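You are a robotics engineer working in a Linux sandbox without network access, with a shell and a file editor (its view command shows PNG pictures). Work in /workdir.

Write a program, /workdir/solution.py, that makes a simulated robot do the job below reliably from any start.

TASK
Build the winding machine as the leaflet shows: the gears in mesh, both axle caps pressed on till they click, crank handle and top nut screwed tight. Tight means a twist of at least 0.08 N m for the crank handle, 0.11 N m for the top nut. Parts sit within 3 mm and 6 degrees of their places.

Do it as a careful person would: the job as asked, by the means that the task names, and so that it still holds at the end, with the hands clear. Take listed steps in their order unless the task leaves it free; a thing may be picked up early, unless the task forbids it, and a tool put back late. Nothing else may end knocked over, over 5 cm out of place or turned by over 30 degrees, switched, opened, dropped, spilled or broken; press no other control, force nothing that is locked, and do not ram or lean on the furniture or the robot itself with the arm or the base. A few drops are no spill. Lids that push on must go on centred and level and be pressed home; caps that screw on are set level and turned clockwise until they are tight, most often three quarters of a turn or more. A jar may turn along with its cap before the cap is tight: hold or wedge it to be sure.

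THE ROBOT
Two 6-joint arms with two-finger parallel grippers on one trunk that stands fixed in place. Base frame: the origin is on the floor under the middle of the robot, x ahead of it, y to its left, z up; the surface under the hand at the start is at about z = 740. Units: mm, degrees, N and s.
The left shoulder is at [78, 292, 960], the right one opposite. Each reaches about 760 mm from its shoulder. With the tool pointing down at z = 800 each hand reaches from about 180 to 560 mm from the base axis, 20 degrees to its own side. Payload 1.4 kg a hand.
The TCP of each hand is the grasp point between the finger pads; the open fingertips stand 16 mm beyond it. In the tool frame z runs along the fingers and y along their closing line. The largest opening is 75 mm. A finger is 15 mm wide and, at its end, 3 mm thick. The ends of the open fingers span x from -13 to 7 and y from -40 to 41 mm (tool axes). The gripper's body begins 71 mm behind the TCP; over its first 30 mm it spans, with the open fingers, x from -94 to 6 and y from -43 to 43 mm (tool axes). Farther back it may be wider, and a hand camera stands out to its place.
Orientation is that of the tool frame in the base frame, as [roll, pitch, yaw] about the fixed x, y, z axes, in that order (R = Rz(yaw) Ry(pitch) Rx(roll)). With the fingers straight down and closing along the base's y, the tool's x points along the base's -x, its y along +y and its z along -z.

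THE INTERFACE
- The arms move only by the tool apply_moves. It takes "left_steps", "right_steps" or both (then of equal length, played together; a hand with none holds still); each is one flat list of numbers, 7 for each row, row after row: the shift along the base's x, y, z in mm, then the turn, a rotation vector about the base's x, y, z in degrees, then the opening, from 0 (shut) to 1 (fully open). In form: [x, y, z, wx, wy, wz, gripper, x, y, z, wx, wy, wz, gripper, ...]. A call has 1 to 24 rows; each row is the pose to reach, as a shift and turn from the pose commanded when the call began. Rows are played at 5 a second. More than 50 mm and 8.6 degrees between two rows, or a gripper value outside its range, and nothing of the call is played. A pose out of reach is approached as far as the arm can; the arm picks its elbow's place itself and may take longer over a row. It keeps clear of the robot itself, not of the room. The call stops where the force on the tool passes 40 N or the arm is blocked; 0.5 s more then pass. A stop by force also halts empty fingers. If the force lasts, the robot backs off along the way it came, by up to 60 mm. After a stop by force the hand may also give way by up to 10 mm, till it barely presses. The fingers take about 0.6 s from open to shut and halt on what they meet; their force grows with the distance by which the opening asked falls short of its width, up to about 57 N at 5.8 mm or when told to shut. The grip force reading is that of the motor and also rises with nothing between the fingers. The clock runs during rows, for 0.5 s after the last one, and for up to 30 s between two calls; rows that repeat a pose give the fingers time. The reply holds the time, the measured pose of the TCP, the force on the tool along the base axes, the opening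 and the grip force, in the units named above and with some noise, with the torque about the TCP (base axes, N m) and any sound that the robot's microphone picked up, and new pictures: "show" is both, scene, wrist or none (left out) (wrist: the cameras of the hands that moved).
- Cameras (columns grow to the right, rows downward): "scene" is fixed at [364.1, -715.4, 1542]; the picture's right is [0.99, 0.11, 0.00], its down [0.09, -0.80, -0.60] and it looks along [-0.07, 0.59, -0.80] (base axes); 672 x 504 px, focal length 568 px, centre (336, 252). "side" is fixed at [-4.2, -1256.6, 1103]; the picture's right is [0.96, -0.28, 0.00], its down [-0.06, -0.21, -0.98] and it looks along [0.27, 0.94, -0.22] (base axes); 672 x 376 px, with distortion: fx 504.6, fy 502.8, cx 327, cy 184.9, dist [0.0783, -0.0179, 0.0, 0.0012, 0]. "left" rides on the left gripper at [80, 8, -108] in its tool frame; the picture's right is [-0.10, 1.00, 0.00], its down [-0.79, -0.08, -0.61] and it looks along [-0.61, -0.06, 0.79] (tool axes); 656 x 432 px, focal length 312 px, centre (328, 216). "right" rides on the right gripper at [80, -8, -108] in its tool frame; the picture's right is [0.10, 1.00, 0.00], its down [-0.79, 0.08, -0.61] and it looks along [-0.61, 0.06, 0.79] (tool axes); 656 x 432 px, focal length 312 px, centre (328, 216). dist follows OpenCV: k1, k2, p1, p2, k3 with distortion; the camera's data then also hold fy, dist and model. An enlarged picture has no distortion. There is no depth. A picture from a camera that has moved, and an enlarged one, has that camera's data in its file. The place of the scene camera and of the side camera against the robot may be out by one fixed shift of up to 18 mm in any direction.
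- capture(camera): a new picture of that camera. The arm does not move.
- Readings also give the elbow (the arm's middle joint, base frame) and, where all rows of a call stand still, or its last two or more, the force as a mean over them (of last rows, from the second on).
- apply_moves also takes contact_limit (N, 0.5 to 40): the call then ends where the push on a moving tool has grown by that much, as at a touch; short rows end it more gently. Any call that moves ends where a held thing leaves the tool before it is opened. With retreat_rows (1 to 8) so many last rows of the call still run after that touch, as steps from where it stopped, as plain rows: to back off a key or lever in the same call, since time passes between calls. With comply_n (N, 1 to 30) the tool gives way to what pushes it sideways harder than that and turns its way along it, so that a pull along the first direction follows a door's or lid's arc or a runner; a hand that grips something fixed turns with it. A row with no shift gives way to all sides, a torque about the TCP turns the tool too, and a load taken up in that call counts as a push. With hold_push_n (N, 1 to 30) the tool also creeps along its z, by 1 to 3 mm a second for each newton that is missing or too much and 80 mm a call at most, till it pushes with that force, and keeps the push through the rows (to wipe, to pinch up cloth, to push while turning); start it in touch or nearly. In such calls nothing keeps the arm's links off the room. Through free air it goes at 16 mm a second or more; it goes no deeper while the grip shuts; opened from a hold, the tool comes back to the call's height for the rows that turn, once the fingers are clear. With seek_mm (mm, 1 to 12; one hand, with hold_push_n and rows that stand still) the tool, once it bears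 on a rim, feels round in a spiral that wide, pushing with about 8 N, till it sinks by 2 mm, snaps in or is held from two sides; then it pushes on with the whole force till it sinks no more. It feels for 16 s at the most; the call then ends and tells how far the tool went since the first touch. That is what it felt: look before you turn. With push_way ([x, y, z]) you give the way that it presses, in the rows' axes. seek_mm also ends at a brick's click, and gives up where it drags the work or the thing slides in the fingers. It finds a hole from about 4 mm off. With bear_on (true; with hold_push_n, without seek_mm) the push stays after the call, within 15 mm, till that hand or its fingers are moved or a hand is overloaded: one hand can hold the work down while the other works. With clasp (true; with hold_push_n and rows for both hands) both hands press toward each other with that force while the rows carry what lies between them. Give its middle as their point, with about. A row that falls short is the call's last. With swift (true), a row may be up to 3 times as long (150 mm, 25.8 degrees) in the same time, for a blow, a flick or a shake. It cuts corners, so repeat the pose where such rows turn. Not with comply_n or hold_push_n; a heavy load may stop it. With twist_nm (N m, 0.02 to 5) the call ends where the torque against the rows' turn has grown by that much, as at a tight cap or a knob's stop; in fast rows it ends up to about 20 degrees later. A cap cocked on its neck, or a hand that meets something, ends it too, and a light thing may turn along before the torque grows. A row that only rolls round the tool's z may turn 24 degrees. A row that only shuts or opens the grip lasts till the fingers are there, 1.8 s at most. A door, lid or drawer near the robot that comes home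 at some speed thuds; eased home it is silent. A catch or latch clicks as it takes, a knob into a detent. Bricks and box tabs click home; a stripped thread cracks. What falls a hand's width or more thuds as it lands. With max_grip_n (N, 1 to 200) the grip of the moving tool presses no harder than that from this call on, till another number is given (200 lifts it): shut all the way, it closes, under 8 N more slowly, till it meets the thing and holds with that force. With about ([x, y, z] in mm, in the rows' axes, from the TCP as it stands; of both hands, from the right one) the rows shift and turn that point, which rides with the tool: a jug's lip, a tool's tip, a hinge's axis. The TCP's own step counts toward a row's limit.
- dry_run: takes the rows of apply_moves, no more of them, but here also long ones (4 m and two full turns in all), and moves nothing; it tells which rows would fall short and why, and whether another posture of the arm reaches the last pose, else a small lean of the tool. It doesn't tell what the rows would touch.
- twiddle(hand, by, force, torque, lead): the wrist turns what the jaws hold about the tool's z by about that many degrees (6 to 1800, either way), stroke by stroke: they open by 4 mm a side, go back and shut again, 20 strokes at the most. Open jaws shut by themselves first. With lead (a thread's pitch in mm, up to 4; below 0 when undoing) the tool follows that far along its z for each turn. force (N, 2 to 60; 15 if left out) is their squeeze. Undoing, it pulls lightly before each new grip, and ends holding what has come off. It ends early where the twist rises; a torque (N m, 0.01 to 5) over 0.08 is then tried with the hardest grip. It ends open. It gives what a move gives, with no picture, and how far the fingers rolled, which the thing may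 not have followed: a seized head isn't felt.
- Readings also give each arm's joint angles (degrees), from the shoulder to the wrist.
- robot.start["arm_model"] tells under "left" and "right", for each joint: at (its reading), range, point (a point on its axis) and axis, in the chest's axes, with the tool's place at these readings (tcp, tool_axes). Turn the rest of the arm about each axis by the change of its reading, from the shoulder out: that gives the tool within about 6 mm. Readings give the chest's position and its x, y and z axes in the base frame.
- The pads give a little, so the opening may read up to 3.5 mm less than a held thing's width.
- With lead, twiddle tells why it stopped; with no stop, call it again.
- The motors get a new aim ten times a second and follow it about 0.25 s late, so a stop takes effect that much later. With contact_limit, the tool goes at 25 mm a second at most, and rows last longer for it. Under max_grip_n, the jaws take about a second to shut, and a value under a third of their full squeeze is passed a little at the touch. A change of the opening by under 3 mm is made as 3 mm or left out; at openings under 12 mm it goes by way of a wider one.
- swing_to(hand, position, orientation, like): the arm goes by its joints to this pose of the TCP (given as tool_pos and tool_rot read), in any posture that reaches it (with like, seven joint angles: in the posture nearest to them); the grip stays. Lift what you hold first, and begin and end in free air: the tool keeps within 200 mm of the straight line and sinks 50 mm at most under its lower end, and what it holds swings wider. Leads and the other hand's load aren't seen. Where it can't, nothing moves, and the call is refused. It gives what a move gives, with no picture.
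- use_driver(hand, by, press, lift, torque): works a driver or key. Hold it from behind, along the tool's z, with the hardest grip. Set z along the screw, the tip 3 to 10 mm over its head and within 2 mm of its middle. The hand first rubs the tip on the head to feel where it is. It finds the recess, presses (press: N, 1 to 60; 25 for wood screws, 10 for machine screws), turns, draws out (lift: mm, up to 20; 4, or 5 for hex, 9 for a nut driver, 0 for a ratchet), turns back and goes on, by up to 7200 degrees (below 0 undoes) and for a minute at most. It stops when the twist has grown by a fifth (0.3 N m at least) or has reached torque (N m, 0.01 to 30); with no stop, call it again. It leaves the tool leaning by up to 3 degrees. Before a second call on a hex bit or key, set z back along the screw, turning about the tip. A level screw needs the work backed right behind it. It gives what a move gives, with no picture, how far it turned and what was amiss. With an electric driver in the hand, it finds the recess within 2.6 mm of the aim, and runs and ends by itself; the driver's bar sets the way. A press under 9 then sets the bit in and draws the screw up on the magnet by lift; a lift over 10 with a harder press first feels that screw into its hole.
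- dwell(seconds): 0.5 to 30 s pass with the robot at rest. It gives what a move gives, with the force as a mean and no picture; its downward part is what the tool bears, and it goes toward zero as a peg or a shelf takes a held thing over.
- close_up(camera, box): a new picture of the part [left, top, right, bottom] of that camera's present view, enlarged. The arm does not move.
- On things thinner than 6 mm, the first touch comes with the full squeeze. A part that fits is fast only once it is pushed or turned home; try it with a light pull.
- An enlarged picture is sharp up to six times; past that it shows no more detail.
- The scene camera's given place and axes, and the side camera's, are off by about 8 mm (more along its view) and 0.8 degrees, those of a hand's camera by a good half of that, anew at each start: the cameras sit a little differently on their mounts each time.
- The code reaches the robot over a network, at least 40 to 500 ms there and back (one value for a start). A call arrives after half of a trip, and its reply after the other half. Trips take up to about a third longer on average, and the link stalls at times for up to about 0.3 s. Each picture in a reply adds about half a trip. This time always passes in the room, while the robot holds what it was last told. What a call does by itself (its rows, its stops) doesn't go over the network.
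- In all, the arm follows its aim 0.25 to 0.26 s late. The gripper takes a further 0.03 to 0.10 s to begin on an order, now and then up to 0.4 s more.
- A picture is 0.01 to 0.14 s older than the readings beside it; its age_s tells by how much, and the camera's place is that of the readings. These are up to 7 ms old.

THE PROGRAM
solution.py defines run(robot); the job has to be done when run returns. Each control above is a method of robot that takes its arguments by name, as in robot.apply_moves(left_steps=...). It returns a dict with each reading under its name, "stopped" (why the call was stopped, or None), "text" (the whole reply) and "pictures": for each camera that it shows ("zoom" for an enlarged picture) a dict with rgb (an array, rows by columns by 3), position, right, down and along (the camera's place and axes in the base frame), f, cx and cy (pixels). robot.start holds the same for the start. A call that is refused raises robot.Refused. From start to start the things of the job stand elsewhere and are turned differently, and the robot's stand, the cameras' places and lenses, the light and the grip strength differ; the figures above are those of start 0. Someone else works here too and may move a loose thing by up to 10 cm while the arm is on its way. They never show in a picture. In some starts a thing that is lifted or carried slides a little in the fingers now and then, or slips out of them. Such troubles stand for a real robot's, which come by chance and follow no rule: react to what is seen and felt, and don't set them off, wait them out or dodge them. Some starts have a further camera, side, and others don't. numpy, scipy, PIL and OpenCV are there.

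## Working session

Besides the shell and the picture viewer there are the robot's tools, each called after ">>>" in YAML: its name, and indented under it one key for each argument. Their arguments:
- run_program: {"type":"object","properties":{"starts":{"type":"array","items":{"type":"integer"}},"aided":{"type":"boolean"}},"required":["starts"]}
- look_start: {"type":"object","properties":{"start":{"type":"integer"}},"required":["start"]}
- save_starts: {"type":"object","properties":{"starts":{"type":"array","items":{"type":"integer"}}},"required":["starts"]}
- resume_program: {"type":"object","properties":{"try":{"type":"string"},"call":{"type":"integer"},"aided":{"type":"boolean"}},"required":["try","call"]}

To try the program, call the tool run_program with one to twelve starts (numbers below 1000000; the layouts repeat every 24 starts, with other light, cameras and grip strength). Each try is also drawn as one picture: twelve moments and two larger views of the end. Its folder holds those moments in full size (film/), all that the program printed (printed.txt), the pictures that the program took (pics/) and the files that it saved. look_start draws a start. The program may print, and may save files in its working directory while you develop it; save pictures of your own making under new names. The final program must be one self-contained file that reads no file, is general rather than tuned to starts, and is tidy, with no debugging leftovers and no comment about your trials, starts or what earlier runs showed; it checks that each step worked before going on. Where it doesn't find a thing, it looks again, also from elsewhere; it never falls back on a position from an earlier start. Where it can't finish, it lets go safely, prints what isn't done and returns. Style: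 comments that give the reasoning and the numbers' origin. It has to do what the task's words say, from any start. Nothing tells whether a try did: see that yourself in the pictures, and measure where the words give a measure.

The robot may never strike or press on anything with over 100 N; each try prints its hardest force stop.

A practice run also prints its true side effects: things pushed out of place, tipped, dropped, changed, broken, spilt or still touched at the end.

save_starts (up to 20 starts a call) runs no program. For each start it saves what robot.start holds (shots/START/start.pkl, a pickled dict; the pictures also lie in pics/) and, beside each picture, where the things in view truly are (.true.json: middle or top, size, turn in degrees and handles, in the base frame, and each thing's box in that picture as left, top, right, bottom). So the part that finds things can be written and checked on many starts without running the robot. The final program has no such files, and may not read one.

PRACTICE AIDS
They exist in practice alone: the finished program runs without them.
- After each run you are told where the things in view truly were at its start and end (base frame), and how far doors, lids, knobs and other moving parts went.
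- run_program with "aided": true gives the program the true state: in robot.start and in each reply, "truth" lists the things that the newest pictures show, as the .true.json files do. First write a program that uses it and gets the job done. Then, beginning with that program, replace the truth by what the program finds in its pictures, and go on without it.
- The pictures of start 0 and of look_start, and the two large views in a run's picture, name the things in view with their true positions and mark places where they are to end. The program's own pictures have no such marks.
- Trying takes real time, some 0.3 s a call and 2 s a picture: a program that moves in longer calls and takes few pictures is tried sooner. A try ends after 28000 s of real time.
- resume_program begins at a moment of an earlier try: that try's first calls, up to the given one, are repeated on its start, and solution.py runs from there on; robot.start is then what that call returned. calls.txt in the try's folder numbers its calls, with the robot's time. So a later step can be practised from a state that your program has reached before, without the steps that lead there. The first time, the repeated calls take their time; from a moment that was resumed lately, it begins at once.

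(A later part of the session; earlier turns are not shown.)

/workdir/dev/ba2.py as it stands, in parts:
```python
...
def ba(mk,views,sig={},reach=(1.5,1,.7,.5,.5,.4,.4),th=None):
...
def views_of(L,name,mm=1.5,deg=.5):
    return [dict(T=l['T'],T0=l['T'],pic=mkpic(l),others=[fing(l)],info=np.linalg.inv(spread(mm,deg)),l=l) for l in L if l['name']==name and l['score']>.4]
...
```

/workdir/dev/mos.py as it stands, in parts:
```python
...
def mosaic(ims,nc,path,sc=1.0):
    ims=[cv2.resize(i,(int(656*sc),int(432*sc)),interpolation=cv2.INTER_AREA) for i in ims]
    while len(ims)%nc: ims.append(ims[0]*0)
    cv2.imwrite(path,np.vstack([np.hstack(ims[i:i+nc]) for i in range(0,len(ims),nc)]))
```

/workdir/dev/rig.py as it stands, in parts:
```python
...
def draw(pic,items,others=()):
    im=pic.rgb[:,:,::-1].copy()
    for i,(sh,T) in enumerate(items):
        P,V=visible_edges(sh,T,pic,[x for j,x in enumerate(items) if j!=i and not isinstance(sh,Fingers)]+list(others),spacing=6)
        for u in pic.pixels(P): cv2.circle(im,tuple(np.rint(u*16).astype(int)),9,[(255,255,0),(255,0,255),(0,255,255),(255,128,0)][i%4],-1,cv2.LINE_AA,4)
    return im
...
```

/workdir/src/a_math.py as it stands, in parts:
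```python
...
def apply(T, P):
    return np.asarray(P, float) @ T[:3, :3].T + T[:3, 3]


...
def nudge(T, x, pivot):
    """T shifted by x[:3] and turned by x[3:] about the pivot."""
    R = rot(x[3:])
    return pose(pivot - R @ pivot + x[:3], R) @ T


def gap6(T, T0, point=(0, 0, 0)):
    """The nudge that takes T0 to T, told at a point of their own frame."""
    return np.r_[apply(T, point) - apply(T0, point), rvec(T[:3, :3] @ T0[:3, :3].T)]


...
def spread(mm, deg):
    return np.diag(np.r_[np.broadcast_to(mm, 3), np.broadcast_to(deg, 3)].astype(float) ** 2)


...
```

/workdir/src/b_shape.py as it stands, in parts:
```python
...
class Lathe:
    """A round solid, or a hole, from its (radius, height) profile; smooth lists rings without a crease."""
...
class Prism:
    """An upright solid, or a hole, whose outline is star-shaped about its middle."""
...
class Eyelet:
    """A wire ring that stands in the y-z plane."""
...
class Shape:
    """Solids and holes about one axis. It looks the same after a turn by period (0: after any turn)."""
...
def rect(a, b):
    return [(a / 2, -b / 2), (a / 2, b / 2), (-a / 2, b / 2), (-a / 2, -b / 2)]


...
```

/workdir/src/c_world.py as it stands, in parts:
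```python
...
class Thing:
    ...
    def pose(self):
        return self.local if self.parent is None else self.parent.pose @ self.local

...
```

```bash
cd /workdir; cat dev/rig.py; cat solution.py; cat l.sh m.py dev/tr.py dev/ba2.py dev/mos.py
```

```text
"""practice harness: truth seeding, logging, checkpoints"""
import sys,glob,importlib;sys.path.insert(0,'/workdir/src')
top=importlib.import_module(sorted(glob.glob('/workdir/src/?_*.py'))[-1].split('/')[-1][:-3])
globals().update({k:v for k,v in vars(top).items() if not k.startswith('__')})
import pickle,time,io,traceback,g_sight,b_shape
np.set_printoptions(precision=2,suppress=True,linewidth=190)
NAMES={'machine base':'base','gear board':'right board','machine parts board':'left board','axle cap':'first cap','axle cap2':'second cap'}
def truth(r):
    d={}
    for t in r.get('truth',[]):
        n=t['name'];n=n+'2' if NAMES.get(n,n) in d else n;d[NAMES.get(n,n)]=t
    return d
class Bot:
    def __init__(s,robot,n=0): s.r=robot;s.n=n;s.start=robot.start;s.Refused=robot.Refused;s.last=robot.start;s.truth=truth(robot.start)
    def __getattr__(s,k):
        def f(**a):
            r=getattr(s.r,k)(**a);s.n+=1
            if 'time_s' in r: s.last=r
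            s.truth.update(truth(r))
            for l in r['text'].splitlines():
                if 'sound' in l or 'heard' in l: print('   ##',s.n,l[:150])
            if r.get('stopped'): print('   ## stop',s.n,r['stopped'][:150])
            return r
        return f
def draw(pic,items,others=()):
    im=pic.rgb[:,:,::-1].copy()
    for i,(sh,T) in enumerate(items):
        P,V=visible_edges(sh,T,pic,[x for j,x in enumerate(items) if j!=i and not isinstance(sh,Fingers)]+list(others),spacing=6)
        for u in pic.pixels(P): cv2.circle(im,tuple(np.rint(u*16).astype(int)),9,[(255,255,0),(255,0,255),(0,255,255),(255,128,0)][i%4],-1,cv2.LINE_AA,4)
    return im
LOG=[];VERB=[1]
_match=Sight.match;_measure=Sight.measure
def match(s,arm,pic,t,*a,**k):
    r=_match(s,arm,pic,t,*a,**k);s._m.append(r);return r
def measure(s,arm,pic,t,*a,**k):
    s._m=[];T0=t.seen_from(arm.camera)[0];c=time.process_time();ok=_measure(s,arm,pic,t,*a,**k);c=time.process_time()-c
    T=t.seen_from(arm.camera)[0];d=gap6(T,T0,t.shape.mid);n=s.robot.n
    if VERB[0]: print(f'   {n} {arm.hand[0]} {t.name[-8:]:8s} f{pic.f:.0f} sc',*[f'{m[0]:.2f}' for m in s._m],'d',np.round(d,1),f'{c:.1f}s' if ok else 'FAILED')
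    cv2.imwrite(f'd{n:04d}{t.name[-4:].strip()}.jpg',draw(pic,[(t.shape,T)],s.hiders(arm,t)),[1,85])
    LOG.append(dict(n=n,name=t.name,hand=arm.hand,jpg=cv2.imencode('.jpg',pic.rgb,[1,97])[1],f=pic.f,c=pic.centre,T=T,T0=T0,cam=arm.camera.pose,gap=arm.gap,tool=inv(arm.camera.local),q=arm.q,way=arm.way,held=t.parent is arm,W=t.pose,score=max(m[0] for m in s._m),ok=ok,
       all={o.name:o.pose for o in s.things.values() if o.known}))
    s._m=[];return ok
Sight.match=match;Sight.measure=measure;Sight._m=[]
def seed(w,n,t):
    sh=KIT[n];c=np.array(t['centre']);R=rot([0,0,t['yaw']])
    if 'board' in n: c[2]=743
    if n=="base": c[2]=740.6+sh.mid[2]
    w.things[n].put(pose(c-R@sh.mid,R),spread((1,1,.4),(1,1,1) if t['tilt']==0 else (12,12,3)) if sh not in(BASE,BOARD) else spread((1,1,.2),(.05,.05,.6)))
SHAPES={k:v for k,v in vars(top).items() if isinstance(v,Shape)}
class P(pickle.Pickler):
    def persistent_id(s,o):
        if isinstance(o,Bot): return 'robot'
        if isinstance(o,Shape): return next((k for k,v in SHAPES.items() if v is o),None)
def mark(w,name=''):
    P(open(f'cp{w.robot.n}.pkl','wb')).dump(w.__dict__);print(f'== checkpoint {w.robot.n} {name} t={w.robot.last["time_s"]:.0f} real={time.time()-T00:.0f} cpu={time.process_time():.0f}')
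def restore(cls,robot,run,n,start='*'):
    bot=Bot(robot,n)
    class U(pickle.Unpickler):
        def persistent_load(s,k): return bot if k=='robot' else SHAPES[k]
    w=cls.__new__(cls);w.__dict__.update(U(open(glob.glob(f'/workdir/runs/{run:03d}_start{start}/cp{n}.pkl')[0],'rb')).load());return w
def rel(w,n):
    T=w.robot.truth;b=T['base'];t=T[n];p=rot([0,0,-b['yaw']])@(np.array(t['centre'])-b['centre'])
    print(f'   TRUE {n}: in base',p[:2],'foot',t['foot_top_z'][0]-761,'top',t['foot_top_z'][1]-761,'yaw',wrap(t['yaw']-b['yaw']),'tilt',t['tilt'],'base',b['centre'][:2],b['yaw'],b['tilt'])
def trace(cls,*names):
    for n in names:
        def mk(f,n):
            def g(s,*a,**k):
                r=f(s,*a,**k);print(f' {s.robot.n} {n}',*[x.name if isinstance(x,Thing) else x.hand if isinstance(x,Arm) else f'{x:.1f}' for x in a if isinstance(x,(Thing,Arm,float,int))],'->',f'{r:.2f}' if isinstance(r,(float,bool,np.bool_)) else r if isinstance(r,np.ndarray) and r.ndim==1 else '');return r
            return g
        setattr(cls,n,mk(getattr(cls,n),n))
T00=time.time()
def done(): pickle.dump(LOG,open('log.pkl','wb'))
def cheat():
    _see=Hands.see
    def see(s,arm,t,*a,**k):
        try: _see(s,arm,t,*a,**k)
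        except Lost:
            tr=s.robot.truth[t.name]
            if t.parent is not None or np.linalg.norm((np.array(tr['centre'])-t.mid)[:2])<8: raise
            print('RESEED',t.name);seed(s,t.name,tr);t.loosen(spread((3,3,0),(0,0,1)));_see(s,arm,t,a[0])
    Hands.see=see

def guarded(f):
    def run(robot):
        out=sys.stdout;sys.stdout=open('log.txt','w',buffering=1)
        try: f(robot)
        except BaseException as e:
            traceback.print_exc(file=sys.stdout);print('EXC',repr(e)[:200],[f'{x.name}:{x.lineno}' for x in traceback.extract_tb(e.__traceback__)[-5:]],file=out)
        finally: sys.stdout.flush();sys.stdout=out;done()
    return run

_send=Arm.send
def send(s,c,*a,**k):
    t=sys._getframe(1).f_code.co_name=='trim';q=s.q;_send(s,c,*a,**k)
    if t:
        f=sys._getframe(1).f_locals;open('trim.txt','a').write(repr(dict(n=s.robot.n,want=f['want'].round(2).tolist(),kick=f['kick'][3:].round(2).tolist(),fr=f['friction'][3:].round(2).tolist(),dq=(s.q-q).round(2).tolist()))+'\n')
Arm.send=send
def begin(robot,hands=('left','right')):
    w=Job(Bot(robot))
    for n,t in truth(robot.start).items():
        if n in KIT: seed(w,n,t)
    for h in ('left','right'):
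        a=w.arms[h];a.sync();w.measure(a,a.picture(),a.fingers)
    for h in hands:
        a=w.arms[h];w.park(w.other(a));w.calibrate(a)
    mark(w);return w
def layout(robot):
    from tr import things
    c=truth(robot.start)['base']['centre']
    return min(range(20),key=lambda s:np.linalg.norm(np.subtract(things(s)['machine base']['centre'],c)))
import sys;sys.path.insert(0,'/workdir/dev')
from rig import *
trace(Job,'take','enter','ease','lower','leave','clasp','offset');trace(Arm,'dip')
cheat()
def onto(w,arm,part,seat,h):
    arm.line(raised(w.fitted(arm,seat()),h+10),about=PAD);w.check(arm,seat(),False)
    goal=raised(w.fitted(arm,seat()),h);arm.line(arm.dipped(goal,-3,part.local[:3,3]),3,part.local[:3,3]);w.check(arm,seat(),False)
    goal=raised(w.fitted(arm,seat()),h);arm.trim(goal,part.local[:3,3],0.22);w.check(arm,seat(),False);mark(w)
    arm.dip(w.offset(part,seat())[2]-h+3,part.local[:3,3]);w.check(arm,seat());rel(w,part.name);mark(w)
@guarded
def run(robot):
    k=layout(robot);w=begin(robot,('right',) if k==7 else ('left','right'))
    if k==11:
        w.put_spindle();mark(w);w.put_plate();rel(w,'yarn plate');mark(w);w.put_core();rel(w,'winding core');rel(w,'spindle gear');mark(w)
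    if k==5:
        w.put_guide();rel(w,'yarn guide');mark(w)
        part=w.things['top nut'];seat=lambda:w.on_base(TALL_X,DECK+120)
        arm,there=w.fetch(part,seat,(0,15,35),35,window=(0,-4,-8,-12),leans=(0,));onto(w,arm,part,seat,9.5)
    if k==7:
        part=w.things['large gear'];seat=lambda:w.on_base(LARGE_X,WASHER)
        arm,there=w.fetch(part,seat,(0,20,50),55);w.enter(arm,seat,31.5,6.5);w.ease(arm,seat,22);w.lower(arm,seat,0);w.leave(arm,seat,40);mark(w)
        part=w.things['crank handle'];t=w.robot.truth['crank handle'];print(t)
        for y in (0,60,-60):
            w.view(arm,np.array(t['centre']),170,y);pic=w.zoom(arm,np.array(t['centre'])+np.array([[-30,-30,0],[30,30,0],[30,-30,0],[-30,30,0]]))
            best=[]
            for d in range(0,360,30):
                R=rot([0,0,d])@rot([0,t['tilt'],0]);part.put(pose(t['centre']-R@HANDLE.mid,R),spread(2,(8,8,12)));best.append((w.match(arm,pic,part)[0],part.local))
            part.local=max(best,key=lambda b:b[0])[1];w.measure(arm,pic,part)
        mark(w)
#!/bin/bash
# compact log of the newest n runs
for d in $(ls -d /workdir/runs/* | tail -${1:-1}); do echo $d; grep -v "sc 0.[5-9]" $d/log.txt | grep -v '^    [ ~a-z^]*[~^]' | grep -v 'File "/workdir/dev\|r=f(s\|try: f(robot' | awk '/offset/{o=$0;next} {if(o!="")print o;o="";print}' | cut -c1-${2:-140}; done
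import sys,glob,cv2;sys.path.insert(0,'/workdir/dev')
from mos import mosaic
d=glob.glob(f'/workdir/runs/{int(sys.argv[1]):03d}_*')[0]
fs=[f for n in sys.argv[2:] for f in sorted(glob.glob(f'{d}/d{int(n):04d}*.jpg'))[-1:]]
mosaic([cv2.imread(f) for f in fs],min(3,len(fs)) if len(fs)!=4 else 2,'/workdir/v/m.jpg',.8 if len(fs)>4 else 1)
import json,numpy as np
def things(s):
    T={}
    for cam in ['scene','right','left','side']:
        for t in json.load(open(f'/workdir/shots/{s}/pics/000_{cam}.true.json'))['things']:
            T[(t['name'],tuple(t['centre']))]=t
    d={}
    for k,t in sorted(T.items()): d[k[0]+'2' if k[0] in d else k[0]]=t
    return d
from aid import *
import inspect
def raw(shape,eye,step):
    P,V=map(np.vstack,zip(*[e for s in shape.solids for e in s.edges(eye,step)]));return P,V
def mkpic(l): return Picture(dict(rgb=l['rgb'],f=l['f'],cx=l['c'][0]+.5,cy=l['c'][1]+.5))
def fing(l):
    F=Fingers();F.gap=l['gap'];return (F,l['tool'])
def ba(mk,views,sig={},reach=(1.5,1,.7,.5,.5,.4,.4),th=None):
    th=th or {k:p.default for k,p in inspect.signature(mk).parameters.items()}
    keys=list(th);th0=dict(th);th=dict(th)
    for mm in reach:
        sh=mk(**th);shs=[mk(**{**th,k:th[k]+2e-4}) for k in keys]
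        A=np.diag([1/sig.get(k,2)**2 for k in keys]);b=-A@np.array([th[k]-th0[k] for k in keys]);st=[]
        for v in views:
            T=v['T'];eye=inv(T)[:3,3];piv=apply(T,sh.mid);pic=v['pic'];step=max(.5,5*max(60,piv[2])/pic.f)
            p,t=raw(sh,eye,step);k=~sh.hides(p,eye);P=apply(T,p);k&=pic.shows(P)
            for o,To in v.get('others',()):
                I=inv(To);k[k]=~o.hides(apply(I,P[k]),I[:3,3])
            n,J=edge_slopes(pic,P[k],t[k]@T[:3,:3].T,piv);Jg=[]
            for s2 in shs:
                p2,_=raw(s2,eye,step)
                Jg.append((J[:,:3]*((p2[k]-p[k])@T[:3,:3].T)).sum(1)/2e-4 if len(p2)==len(p) else np.zeros(k.sum()))
            r=float(np.clip(mm*pic.f/np.median(P[k,2]),2.5,45))
            D,G=pic.edges_near(pic.pixels(P[k]),n,r);q=G**2/(G**2+.035**2)*(0.5+0.5*G/(G.max(1)[:,None]+1e-9));s=max(.6,.45*r)
            w=q*np.exp(-.5*(D/s)**2);w/=w.sum(1)[:,None]+.15;w/=(2*max(.6,.2*r))**2
            J=np.c_[J,np.array(Jg).T];H=J.T@(J*w.sum(1)[:,None]);g=J.T@(w*D).sum(1)
            H[:6,:6]+=v['info'];g[:6]-=v['info']@gap6(T,v['T0'],sh.mid)
            Hi=np.linalg.inv(H[:6,:6]);A+=H[6:,6:]-H[6:,:6]@Hi@H[:6,6:];b+=g[6:]-H[6:,:6]@Hi@g[:6];st.append((Hi,H[:6,6:],g[:6],piv))
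        d=np.linalg.solve(A,b)
        for v,s in zip(views,st): v['T']=nudge(v['T'],s[0]@(s[2]-s[1]@d),s[3])
        th={k:th[k]+x for k,x in zip(keys,d)}
    print(mk.__name__,' '.join(f'{k}={th[k]:.2f}({s:.2f})' for k,s in zip(keys,np.sqrt(np.diag(np.linalg.inv(A))))))
    return th
def views_of(L,name,mm=1.5,deg=.5):
    return [dict(T=l['T'],T0=l['T'],pic=mkpic(l),others=[fing(l)],info=np.linalg.inv(spread(mm,deg)),l=l) for l in L if l['name']==name and l['score']>.4]
def tth(count,rr,rt,w0,w1,w2,w3):
    r=1.5*count;flank=[(np.sqrt(rr**2-w0**2),w0),(r-1,w1),(r+1.2,w2),(rt,w3)]
    tooth=np.array([(x,-y) for x,y in flank]+flank[::-1])
    return np.vstack([tooth@rot([0,0,360*i/count])[:2,:2].T for i in range(count)])
def hb(r,f,t,c): return Lathe([(r,f),(r,t-c),(r-c,t)])
def br(r,t): return Lathe([(r,0),(r,t)],hole=True,smooth=[0])
def large(h=10,rr=50.25,rt=57,w0=2.7,w1=2.4,w2=1.75,w3=.75,rh=14,c=1,rb=4.2,ri=40,r1=5.5,H=22):
    return Shape(Prism(tth(36,rr,rt,w0,w1,w2,w3),0,h,posts=False),hb(rh,h,H,c),br(rb,H),Lathe([(r1,h-1),(r1,h+.1)],at=(ri,0),smooth=[0]))
def idler(h=10,rr=20.25,rt=27,w0=2.1,w1=2.3,w2=1.75,w3=.75,rh=12,c=1,rb=4.2,H=22):
    return Shape(Prism(tth(16,rr,rt,w0,w1,w2,w3),0,h,posts=False),hb(rh,h,H,c),br(rb,H))
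def spindle(h=10,rr=14.25,rt=21,w0=1.9,w1=2.25,w2=1.75,w3=.75,rh=13,c=1,rb=4.2,hs=41,sq=17.5,H=68):
    return Shape(Prism(tth(12,rr,rt,w0,w1,w2,w3),0,h,posts=False),hb(rh,h,hs,c),Prism(rect(sq,sq),hs,H),br(rb,H))
def plate(r=45,h=6,rh=19,sq=18.3,H=16):
    return Shape(Lathe([(r,0),(r,h),(rh,h),(rh,H)]),Prism(rect(sq,sq),0,H,hole=True,posts=False))
def core(r0=19.5,r1=15.3,c=1.5,r2=13.8,rb=4.2,H=60): return Shape(Lathe([(r0,0),(r1,H-c),(r2,H)]),br(rb,H))
def cap(r=9,h=11,r1=7.5,H=14): return Shape(Lathe([(r,0),(r,h),(r1,H)],smooth=[1]))
def nut(r=12.7,h=15.5,r1=11.7,H=17): return Shape(Lathe([(r,0),(r,h),(r1,H)],smooth=[1]))
def guide(w=14,t=15,h=88,zr=97.5,R=9.7,r=1.7): return Shape(Prism(rect(8,14),0,t),Prism(rect(w,w),t,h),Eyelet(zr,R,r))
def base(L=290,W=130,H=21,x0=-46,x1=-3.5,x2=75,xs=-120,sa=8.6,sb=14.6,wr=11,wh=2,s0=120,t0=130,s1=24,t1=33,r=4,rt=3):
    ax=lambda x,s,t: Lathe(np.array([(wr,0),(wr,wh),(r,wh),(r,s),(rt,s),(rt,t-.8),(rt-.8,t)])+[0,H],at=(x,0))
    return Shape(Prism(rect(L,W),0,H),Prism(rect(sa,sb),0,H,(xs,0),True,[1],False),ax(x0,s0,t0),ax(x1,s1,t1),ax(x2,s1,t1))
import pickle,cv2,numpy as np,sys
def mosaic(ims,nc,path,sc=1.0):
    ims=[cv2.resize(i,(int(656*sc),int(432*sc)),interpolation=cv2.INTER_AREA) for i in ims]
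    while len(ims)%nc: ims.append(ims[0]*0)
    cv2.imwrite(path,np.vstack([np.hstack(ims[i:i+nc]) for i in range(0,len(ims),nc)]))
```

View /workdir/start0/pics/000_scene.png

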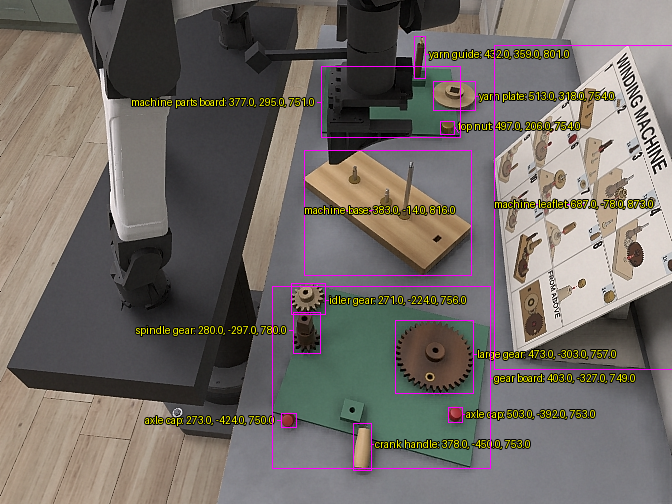

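```bash
cd /workdir; cat runs/023_start5/log.txt | cut -c1-160 | tail -30; python3 -c "
import sys;sys.path.insert(0,'dev')
from mos import mosaic
import glob,cv2
fs=sorted(glob.glob('runs/023_start5/d00[23]*.jpg'))[-6:];print(fs)
mosaic([cv2.imread(f) for f in fs],3,'v/m.jpg',.8)"; cat shots/5/pics/000_scene.true.json | head -c 3000
```

```text
== checkpoint 22  t=52 real=47 cpu=12
   26 l rn guide f841 sc 0.35 0.47 d [-1.8  0.3 -9.1 -3.  -4.5  4.9] 0.6s
 26 take left yarn guide 14.0 -> 0.00
   30 l rn guide f908 sc 0.37 0.47 d [ 0.3  1.2 -4.4 -2.  -3.6  3. ] 0.6s
   33 l rn guide f820 sc 0.35 0.46 d [ 3.6 -2.2  2.5  2.8  7.7 -6.6] 0.3s
   35 l rn guide f717 sc 0.42 0.50 d [-4.6 -0.  -1.9 -2.9 -6.5  4.8] 0.5s
 38 dip 2.5 -> 
Traceback (most recent call last):
  File "/workdir/dev/rig.py", line 86, in run
    try: f(robot)
         ~^^^^^^^
  File "solution.py", line 16, in run
    w.put_guide();rel(w,'yarn guide');mark(w)
    ~~~~~~~~~~~^^
  File "/workdir/src/k_job.py", line 102, in put_guide
    arm, there = self.fetch(part, seat, (0, 20, 45), 45, turned=lambda yaw: np.where(yaw % 180, np.inf, 0))
                 ~~~~~~~~~~^^^^^^^^^^^^^^^^^^^^^^^^^^^^^^^^^^^^^^^^^^^^^^^^^^^^^^^^^^^^^^^^^^^^^^^^^^^^^^^^
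  File "/workdir/src/k_job.py", line 26, in fetch
    if self.take(arm, part, G, width):
       ~~~~~~~~~^^^^^^^^^^^^^^^^^^^^^
  File "/workdir/dev/rig.py", line 68, in g
    r=f(s,*a,**k);print(f' {s.robot.n} {n}',*[x.name if isinstance(x,Thing) else x.hand if isinstance(x,Arm) else f'{x:.1f}' for x in a if isinstance(x,(Thing,A
  File "/workdir/src/h_hands.py", line 98, in take
    self.clasp(arm, part, width)
    ~~~~~~~~~~^^^^^^^^^^^^^^^^^^
  File "/workdir/dev/rig.py", line 68, in g
    r=f(s,*a,**k);print(f' {s.robot.n} {n}',*[x.name if isinstance(x,Thing) else x.hand if isinstance(x,Arm) else f'{x:.1f}' for x in a if isinstance(x,(Thing,A
  File "/workdir/src/h_hands.py", line 109, in clasp
    raise Trouble(f"the fingers closed to {arm.gap:.0f} mm on the {part.name}")
a_math.Trouble: the fingers closed to 28 mm on the yarn guide
['runs/023_start5/d0020base.jpg', 'runs/023_start5/d0022base.jpg', 'runs/023_start5/d0026uide.jpg', 'runs/023_start5/d0030uide.jpg', 'runs/023_start5/d0033uide.jpg', 'runs/023_start5/d0035uide.jpg']
{"time_s": 0.0, "things": [{"name": "machine base", "centre": [357.0, 108.0, 816.0], "size": [290.0, 130.0, 151.0], "yaw": -7.0, "tilt": 0, "foot_top_z": [740.0, 891.0], "box": [343, 176, 462, 328]}, {"name": "large gear", "centre": [444.0, -193.0, 757.0], "size": [114.0, 114.0, 22.0], "yaw": 100.0, "tilt": 0, "foot_top_z": [746.0, 768.0], "box": [279, 357, 339, 418]}, {"name": "idler gear", "centre": [221.0, -275.0, 755.0], "size": [54.0, 54.0, 22.0], "yaw": 142.0, "tilt": 10, "foot_top_z": [738.0, 773.0], "box": [187, 317, 216, 345]}, {"name": "spindle gear", "centre": [244.0, -121.0, 780.0], "size": [42.0, 42.0, 68.0], "yaw": 23.0, "tilt": 0, "foot_top_z": [746.0, 814.0], "box": [258, 275, 280, 297]}, {"name": "yarn plate", "centre": [224.0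, 412.0, 752.0], "size": [90.0, 90.0, 16.0], "yaw": -17.0, "tilt": 6, "foot_top_z": [739.0, 766.0], "box": [431, 91, 474, 130]}, {"name": "winding core", "centre": [417.0, 358.0, 776.0], "size": [39.0, 39.0, 60.0], "yaw": 25.0, "tilt": 0, "foot_top_z": [746.0, 806.0], "box": [491, 175, 515, 201]}, {"name": "yarn guide", "centre": [441.0, 458.0, 801.0], "size": [14.0, 23.0, 109.0], "yaw": 1.0, "tilt": 0, "foot_top_z": [747.0, 856.0], "box": [540, 147, 562, 171]}, {"name": "axle cap", "centre": [292.0, -282.0, 753.0], "size": [18.0, 18.0, 14.0], "yaw": -166.0, "tilt": 0, "foot_top_z": [746.0, 760.0], "box": [217, 355, 227, 365]}, {"name": "axle cap", "centre": [405.0, -284.0, 753.0], "size": [18.0, 18.0, 14.0], "yaw": -74.0, "tilt": 0, "foot_top_z": [746.0, 760.0], "box": [255, 400, 265, 410]}, {"name": "crank handle", "centre": [258.0, -192.0, 755.0], "size": [21.0, 21.0, 60.0], "yaw": 138.0, "tilt": 88, "foot_top_z": [740.0, 771.0], "box": [230, 310, 261, 321]}, {"name": "top nut", "centre": [299.0, 291.0, 754.0], "size": [26.0, 26.0, 17.0], "yaw": 114.0, "tilt": 0, "foot_top_z": [746.0, 763.0], "box": [431, 164, 444, 178]}, {"name": "machine parts board", "centre": [382.0, 397.0, 751.0], "size": [220.0, 280.0, 22.0], "yaw": -89.0, "tilt": 0, "foot_top_z": [740.0, 762.0], "box": [416, 115, 587, 252]}, {"name": "gear board", "centre": [376.0, -207.0, 749.0], "size": [220.0, 280.0, 18.0], "yaw": -94.0, "tilt": 0, "foot_top_z": [740.0, 758.0], "box": [192, 276, 370, 462]}, {"name": "machine leaflet", "centre": [636.0, 70.0, 873.0], "size": [420.0, 193.0, 265.0], "yaw": -90.0, "tilt": 0, "foot_top_z": [740.0, 1005.0], "box": [364, 260, 527, 413]}]}
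```

View /workdir/v/m.jpg

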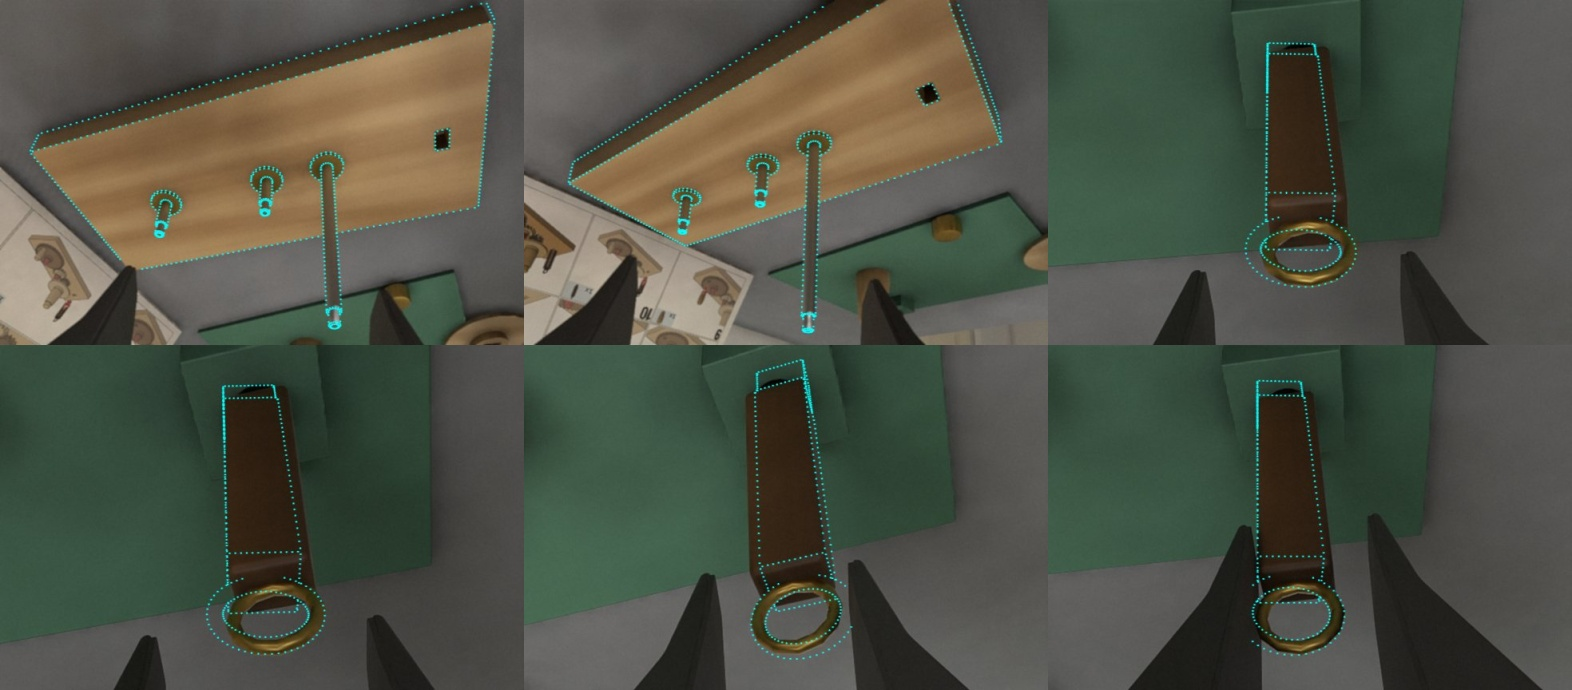

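```bash
cd /workdir; ls runs/023_start5 | head -50; tail -5 runs/023_start5/calls.txt | cut -c1-400; ls runs/023_start5/pics | tail
```

```text
calls.txt
cp22.pkl
d0002gers.jpg
d0004gers.jpg
d0007base.jpg
d0009base.jpg
d0011base.jpg
d0013base.jpg
d0016base.jpg
d0018base.jpg
d0020base.jpg
d0022base.jpg
d0026uide.jpg
d0030uide.jpg
d0033uide.jpg
d0035uide.jpg
film
film.png
log.pkl
log.txt
pics
printed.txt
solution.py
trim.txt
36 81.0 s apply_moves
37 82.5 s apply_moves
38 84.6 s apply_moves
39 85.9 s apply_moves
40 87.2 s apply_moves
029_zoom.json
029_zoom.png
034_zoom.json
034_zoom.png
040_zoom.json
040_zoom.png
043_zoom.json
043_zoom.png
046_zoom.json
046_zoom.png
```

```bash
cd /workdir; cat runs/023_start11/trim.txt | head -50
```

```text
{'n': 45, 'want': [-0.01, -0.2], 'kick': [0.0, -2.09, 0.0], 'fr': [0.98, 1.15, 0.91], 'dq': [0.02, -0.05, 0.09, -0.01, -0.22, 0.02]}
{'n': 46, 'want': [-0.09, -0.02], 'kick': [-1.64, 0.0, 0.0], 'fr': [0.98, 1.15, 0.91], 'dq': [0.01, -0.03, -0.05, -0.03, -0.0, 0.01]}
{'n': 53, 'want': [0.17, -0.03], 'kick': [1.79, -1.74, 0.0], 'fr': [0.98, 1.15, 0.91], 'dq': [0.01, -0.02, 0.07, 0.21, -0.14, 0.01]}
{'n': 54, 'want': [0.07, 0.13], 'kick': [1.56, 1.96, 0.0], 'fr': [0.98, 1.15, 0.91], 'dq': [-0.08, -0.01, -0.01, 0.0, 0.2, 0.01]}
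{'n': 55, 'want': [0.08, -0.05], 'kick': [1.62, -1.68, 0.0], 'fr': [0.98, 1.15, 0.91], 'dq': [0.04, -0.01, -0.0, 0.31, -0.0, 0.02]}
{'n': 56, 'want': [-0.22, 0.02], 'kick': [-1.92, 0.0, 0.0], 'fr': [0.98, 1.15, 0.91], 'dq': [0.03, -0.0, -0.0, -0.2, 0.0, -0.04]}
{'n': 57, 'want': [-0.16, 0.06], 'kick': [-1.81, 1.76, 0.0], 'fr': [0.98, 1.15, 0.91], 'dq': [0.02, 0.01, 0.0, -0.01, 0.2, 0.01]}
{'n': 58, 'want': [-0.15, -0.1], 'kick': [-1.88, -1.81, 0.0], 'fr': [0.98, 1.15, 0.91], 'dq': [0.08, -0.0, 0.02, -0.19, 0.01, 0.04]}
{'n': 67, 'want': [0.09, -0.25], 'kick': [1.45, -2.17, 0.0], 'fr': [0.98, 1.15, 0.91], 'dq': [0.04, 0.0, 0.01, 0.04, -0.19, 0.05]}
{'n': 68, 'want': [0.04, -0.06], 'kick': [1.37, -1.84, 0.0], 'fr': [0.98, 1.15, 0.91], 'dq': [0.06, -0.04, -0.04, 0.02, -0.11, 0.03]}
{'n': 69, 'want': [0.05, 0.15], 'kick': [1.4, 1.8, 0.0], 'fr': [0.98, 1.15, 0.91], 'dq': [0.02, -0.02, 0.01, 0.02, 0.21, 0.06]}
{'n': 70, 'want': [0.02, 0.09], 'kick': [0.0, 1.62, 0.0], 'fr': [0.98, 1.15, 0.91], 'dq': [-0.06, 0.01, 0.01, -0.01, 0.15, -0.08]}
{'n': 71, 'want': [0.02, -0.12], 'kick': [0.0, -1.9, 0.0], 'fr': [0.98, 1.15, 0.91], 'dq': [-0.01, 0.01, 0.0, -0.0, -0.2, -0.0]}
{'n': 94, 'want': [0.05, -0.22], 'kick': [0.0, -1.98, 0.0], 'fr': [0.98, 1.13, 0.9], 'dq': [-0.03, -0.07, 0.1, -0.03, -0.13, -0.0]}
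{'n': 111, 'want': [0.15, -0.4, 0.14], 'kick': [1.77, -2.38, 0.0], 'fr': [1.1, 1.14, 0.92], 'dq': [0.1, -0.15, 0.08, 0.32, -0.38, 0.01]}
{'n': 112, 'want': [-0.15, 0.01, 0.11], 'kick': [-2.02, 0.0, 0.0], 'fr': [1.1, 1.14, 0.92], 'dq': [0.04, -0.02, -0.0, -0.09, -0.0, 0.02]}
{'n': 113, 'want': [-0.13, 0.09, 0.08], 'kick': [-2.01, 1.57, 0.0], 'fr': [1.1, 1.14, 0.92], 'dq': [0.05, 0.04, -0.04, 0.02, 0.32, 0.02]}
{'n': 114, 'want': [-0.1, -0.04, 0.06], 'kick': [-2.05, 0.0, 0.0], 'fr': [1.1, 1.14, 0.92], 'dq': [-0.06, -0.01, 0.02, -0.09, -0.02, -0.02]}
{'n': 115, 'want': [-0.09, -0.08, 0.09], 'kick': [-2.03, -1.76, 0.0], 'fr': [1.1, 1.14, 0.92], 'dq': [-0.09, 0.03, -0.04, -0.02, -0.04, 0.0]}
{'n': 116, 'want': [-0.02, -0.14, 0.09], 'kick': [0.0, -1.9, 0.0], 'fr': [1.1, 1.14, 0.92], 'dq': [0.05, -0.01, -0.01, 0.0, 0.04, -0.02]}
{'n': 126, 'want': [0.11, -0.14, 0.14], 'kick': [1.52, -2.02, 0.0], 'fr': [1.08, 1.14, 0.92], 'dq': [-0.03, -0.11, 0.07, 0.17, -0.22, 0.03]}
{'n': 147, 'want': [-0.16, 0.47], 'kick': [-1.91, 2.22, 0.0], 'fr': [1.07, 0.88, 0.98], 'dq': [0.0, 0.06, -0.08, -0.16, 0.48, 0.01]}
{'n': 166, 'want': [-0.22, -0.26, -0.33], 'kick': [-1.92, -2.02, -2.11], 'fr': [1.02, 1.01, 0.99], 'dq': [-0.05, -0.04, 0.08, -0.11, -0.45, -0.43]}
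{'n': 167, 'want': [-0.09, -0.09, -0.01], 'kick': [-1.75, -1.5, 0.0], 'fr': [1.02, 1.01, 0.99], 'dq': [-0.01, -0.03, 0.01, -0.01, -0.21, -0.01]}
{'n': 168, 'want': [-0.09, 0.1, -0.0], 'kick': [-1.81, 1.65, 0.0], 'fr': [1.02, 1.01, 0.99], 'dq': [0.03, 0.0, -0.01, 0.01, 0.17, 0.01]}
{'n': 169, 'want': [-0.1, 0.16, -0.02], 'kick': [-1.88, 1.7, 0.0], 'fr': [1.02, 1.01, 0.99], 'dq': [0.01, -0.01, 0.01, -0.07, 0.16, -0.0]}
{'n': 179, 'want': [-0.3, 0.15, -0.01], 'kick': [-2.37, 1.65, 0.0], 'fr': [1.07, 1.01, 0.99], 'dq': [0.02, -0.05, 0.08, -0.05, -0.0, 0.01]}
{'n': 180, 'want': [-0.28, 0.2, -0.03], 'kick': [-2.5, 1.85, 0.0], 'fr': [1.07, 1.01, 0.99], 'dq': [0.01, 0.01, -0.01, -0.01, -0.0, 0.0]}
{'n': 181, 'want': [-0.27, 0.21, -0.03], 'kick': [-2.66, 2.01, 0.0], 'fr': [1.07, 1.01, 0.99], 'dq': [0.03, -0.0, 0.0, -0.0, -0.02, -0.03]}
{'n': 182, 'want': [-0.27, 0.3, -0.01], 'kick': [-2.84, 2.33, 0.0], 'fr': [1.07, 1.01, 0.99], 'dq': [-0.0, -0.02, 0.02, -0.01, -0.0, 0.0]}
{'n': 183, 'want': [-0.28, 0.3, -0.01], 'kick': [-3.03, 2.54, 0.0], 'fr': [1.07, 1.01, 0.99], 'dq': [-0.01, 0.04, -0.06, 0.05, 0.07, 0.04]}
{'n': 184, 'want': [-0.32, 0.2, -0.04], 'kick': [-3.33, 2.49, 0.0], 'fr': [1.07, 1.01, 0.99], 'dq': [0.01, -0.0, 0.0, 0.0, -0.0, 0.01]}
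{'n': 185, 'want': [-0.33, 0.23, -0.05], 'kick': [-3.55, 2.69, 0.0], 'fr': [1.07, 1.01, 0.99], 'dq': [0.06, 0.01, -0.06, 0.06, 0.02, -0.01]}
{'n': 186, 'want': [-0.33, 0.26, -0.05], 'kick': [-3.77, 2.89, 0.0], 'fr': [1.07, 1.01, 0.99], 'dq': [0.03, 0.0, 0.0, 0.0, 0.02, 0.01]}
```

```bash
cd /workdir; python3 -c "
import sys;sys.path.insert(0,'dev')
from mos import mosaic
import glob,cv2,pickle
L=pickle.load(open('runs/023_start5/log.pkl','rb'))
ims=[cv2.imdecode(l['jpg'],1)[:,:,::-1] for l in L if l['name']=='yarn guide'][1:]
L=pickle.load(open('runs/023_start7/log.pkl','rb'))
ims+=[cv2.imdecode(l['jpg'],1)[:,:,::-1] for l in L if l['name']=='crank handle']
import numpy as np
ims=[np.clip(i*1.5,0,255).astype('uint8') for i in ims]
mosaic(ims,3,'v/m.jpg',1)"
```

```text
(no output)
```

View /workdir/v/m.jpg

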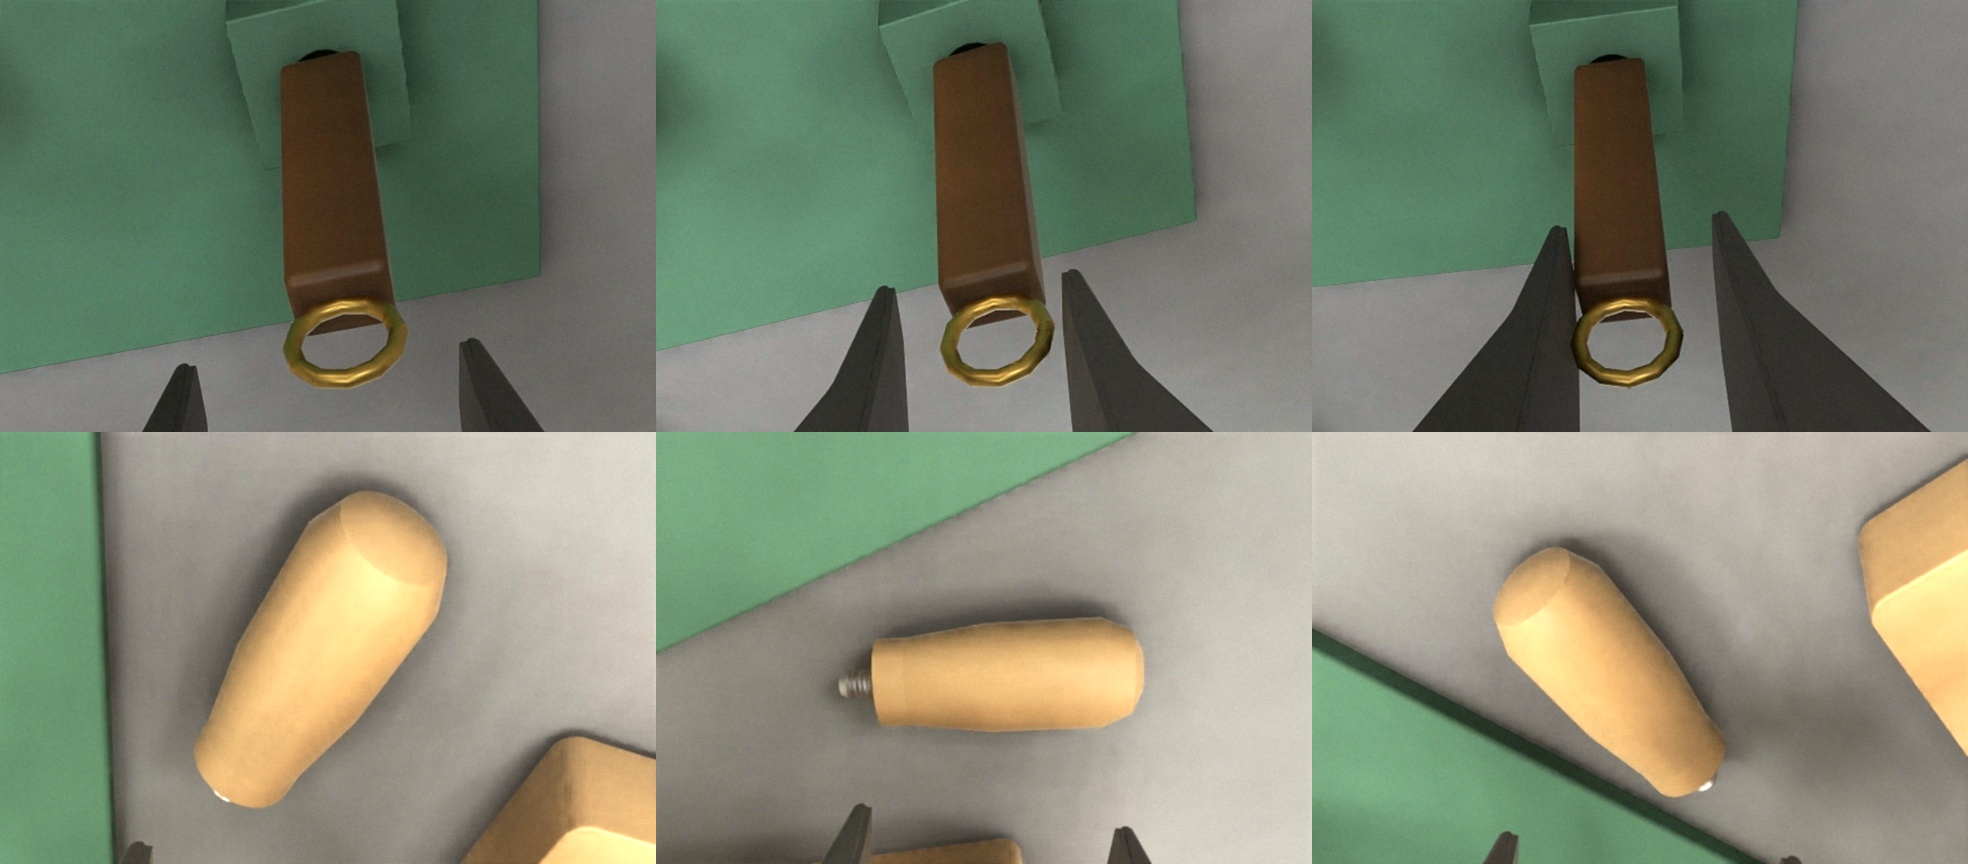

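```bash
cd /workdir; sed -i '1s/.*/import sys;sys.path.insert(0,"\/workdir\/dev")\nfrom rig import */' dev/ba2.py
sed -i "s/def mkpic(l): return Picture(dict(rgb=l\['rgb'\]/def mkpic(l): return Picture(dict(rgb=cv2.imdecode(l['jpg'],1)/" dev/ba2.py
cat > t.py <<'E'
import sys;sys.path.insert(0,'dev')
from ba2 import *
from mos import mosaic
L=pickle.load(open('runs/023_start5/log.pkl','rb'))
V=views_of(L,'yarn guide',3,1)
W=pose([441,458,746.5],rot([0,0,1]))
for v in V: v['T']=v['T0']=inv(v['l']['cam'])@W
def guide(a=14,w=20,t=16,h=87,R=10,r=1.6,H=109): return Shape(Prism(rect(a,w),t,h),Eyelet(H-R-r,R,r))
for v in V:
    c=[fit(guide(),nudge(v['T0'],np.random.normal(size=6)*[3,3,3,1,1,1],apply(v['T0'],[0,0,50])),v['pic'],v['T0'],spread(4,2),v['others'],(8,4,2,1)) for _ in range(12)]
    b=max(c,key=lambda f:f[1]);v['T']=b[0];print(b[1],gap6(b[0],v['T0'],[0,0,50]))
th=ba(guide,V,dict(H=.05,t=.1,a=.3),reach=(2.5,2,1.5,1.5,1,1,.7,.5,.5,.5))
ims=[draw(v['pic'],[(guide(**th),v['T'])],v['others']) for v in V[1:]]
L=pickle.load(open('runs/023_start7/log.pkl','rb'))
V=views_of(L,'crank handle',3,3)
def handle(rs=2.6,s=7,r0=8,z1=13,r1=8.2,z2=30,r2=10.2,z3=51,r3=10.4,z4=57,r4=8,H=60): return Shape(Lathe([(rs-.6,0),(rs,.7),(rs,s),(r0,s),(r1,z1),(r2,z2),(r3,z3),(r4,z4),(0.3,H)],smooth=[1,4,5,6,8]))
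for v in V:
    c=[fit(handle(),nudge(v['T0'],np.random.normal(size=6)*[2,2,2,4,4,4],apply(v['T0'],[0,0,30])),v['pic'],v['T0'],spread(4,8),v['others'],(8,4,2,1)) for _ in range(12)]
    b=max(c,key=lambda f:f[1]);v['T']=v['T0']=b[0];print(b[1],(v['l']['cam']@b[0])[:3,2:].T)
th=ba(handle,V,dict(H=.05),reach=(2.5,2,1.5,1.5,1,1,.7,.5,.5,.5))
ims+=[draw(v['pic'],[(handle(**th),v['T'])],v['others']) for v in V]
mosaic(ims,3,'v/m.jpg',.8)
E
python3 t.py
```

```text
0.6166584312873404 [ 1.08 -7.85 15.69  5.74 -0.47  0.17]
0.6122080653687396 [ 0.72 -7.64 13.29  3.83 -0.92  0.21]
0.6142194157207164 [ 0.05 -6.01 13.1   4.83 -0.61 -0.06]
0.6844974991121542 [-0.89 -3.89  8.12  3.38 -0.14 -0.57]
guide a=13.18(0.10) w=17.18(0.07) t=15.96(0.10) h=88.82(0.08) R=8.48(0.04) r=1.39(0.01) H=109.01(0.05)
0.7773279814524248 [[  -0.94    0.35    0.04]
 [ 415.43 -303.97  750.24]]
0.6523858416508077 [[  -0.92    0.39   -0.05]
 [ 416.49 -306.14  753.59]]
0.727184688690017 [[  -0.93    0.36    0.04]
 [ 416.16 -303.15  750.14]]
handle rs=1.09(0.06) s=8.23(0.12) r0=8.18(0.05) z1=13.90(0.85) r1=8.33(0.10) z2=29.76(0.47) r2=10.29(0.05) z3=51.20(0.26) r3=10.29(0.05) z4=57.05(0.21) r4=7.87(0.05) H=60.00(0.05)
```

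View /workdir/v/m.jpg

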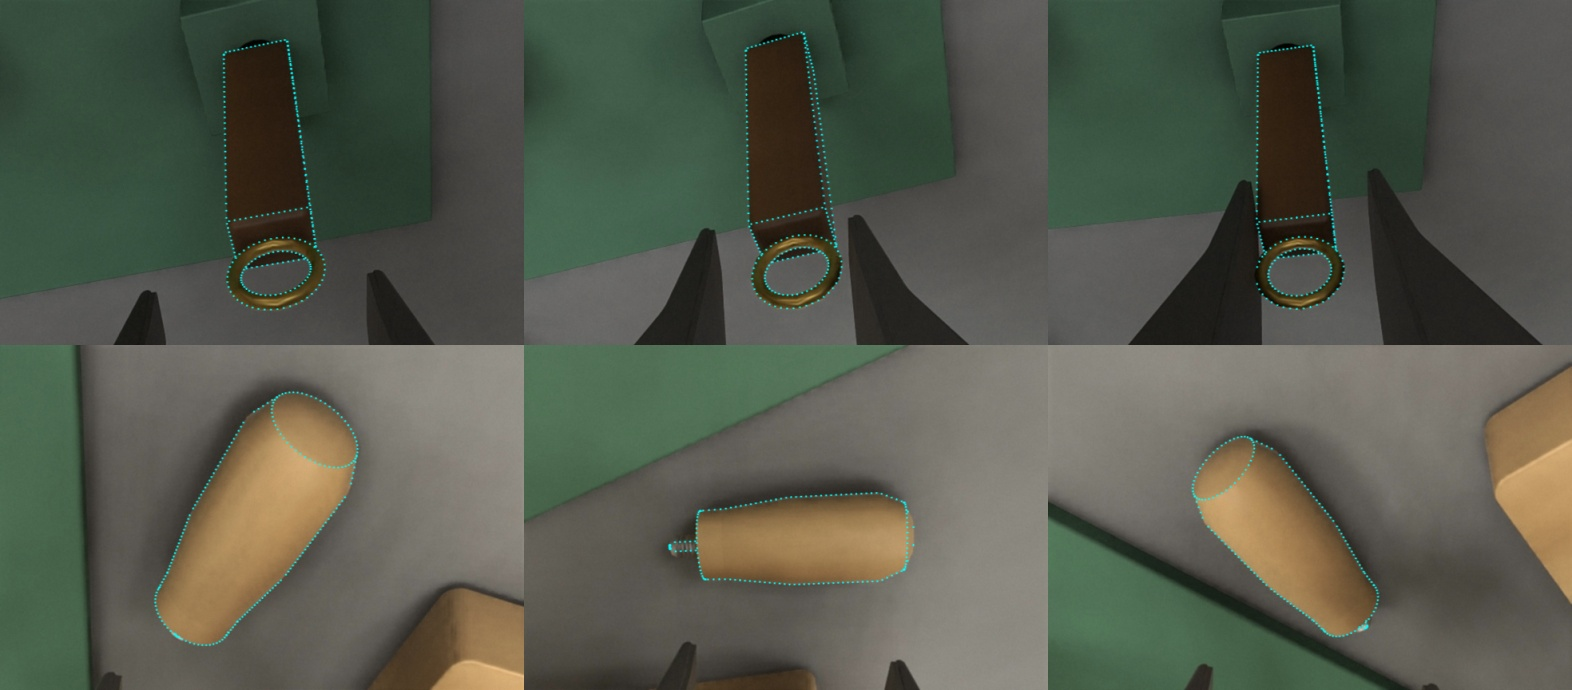

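```bash
cd /workdir; cat > t.py <<'E'
import sys;sys.path.insert(0,'dev')
from ba2 import *
from mos import mosaic
L=pickle.load(open('runs/023_start5/log.pkl','rb'))
V=views_of(L,'yarn guide',6,3)
W=pose([441,458,746.5],rot([0,0,1]))
for v in V: v['T']=v['T0']=inv(v['l']['cam'])@W
def guide(a=14,w=20,t=16,h=87,R=10,r=1.6,H=109): return Shape(Prism(rect(a,w),t,h),Eyelet(H-R-r,R,r))
for v in V:
    c=[fit(guide(),nudge(v['T0'],np.random.normal(size=6)*[3,3,3,1,1,1],apply(v['T0'],[0,0,50])),v['pic'],v['T0'],spread(4,2),v['others'],(8,4,2,1)) for _ in range(12)]
    b=max(c,key=lambda f:f[1]);v['T']=b[0]
th=ba(guide,V,dict(H=.3,t=.3,a=1,R=.02,w=1),reach=(2.5,2,1.5,1.5,1,1,.7,.5,.5,.5))
for v in V: print(gap6(v['T'],v['T0'],[0,0,50]))
E
python3 t.py
```

```text
guide a=15.75(0.10) w=19.14(0.05) t=14.97(0.27) h=88.17(0.25) R=9.95(0.02) r=1.56(0.01) H=109.86(0.26)
[ 1.42 -7.96 15.43  2.89  0.79  0.02]
[ 1.4  -7.87 15.31  2.89 -0.56  0.7 ]
[ 0.67 -6.   14.41  3.36 -0.91  0.92]
[-0.13 -4.28 12.38  3.08 -0.01 -0.32]
```

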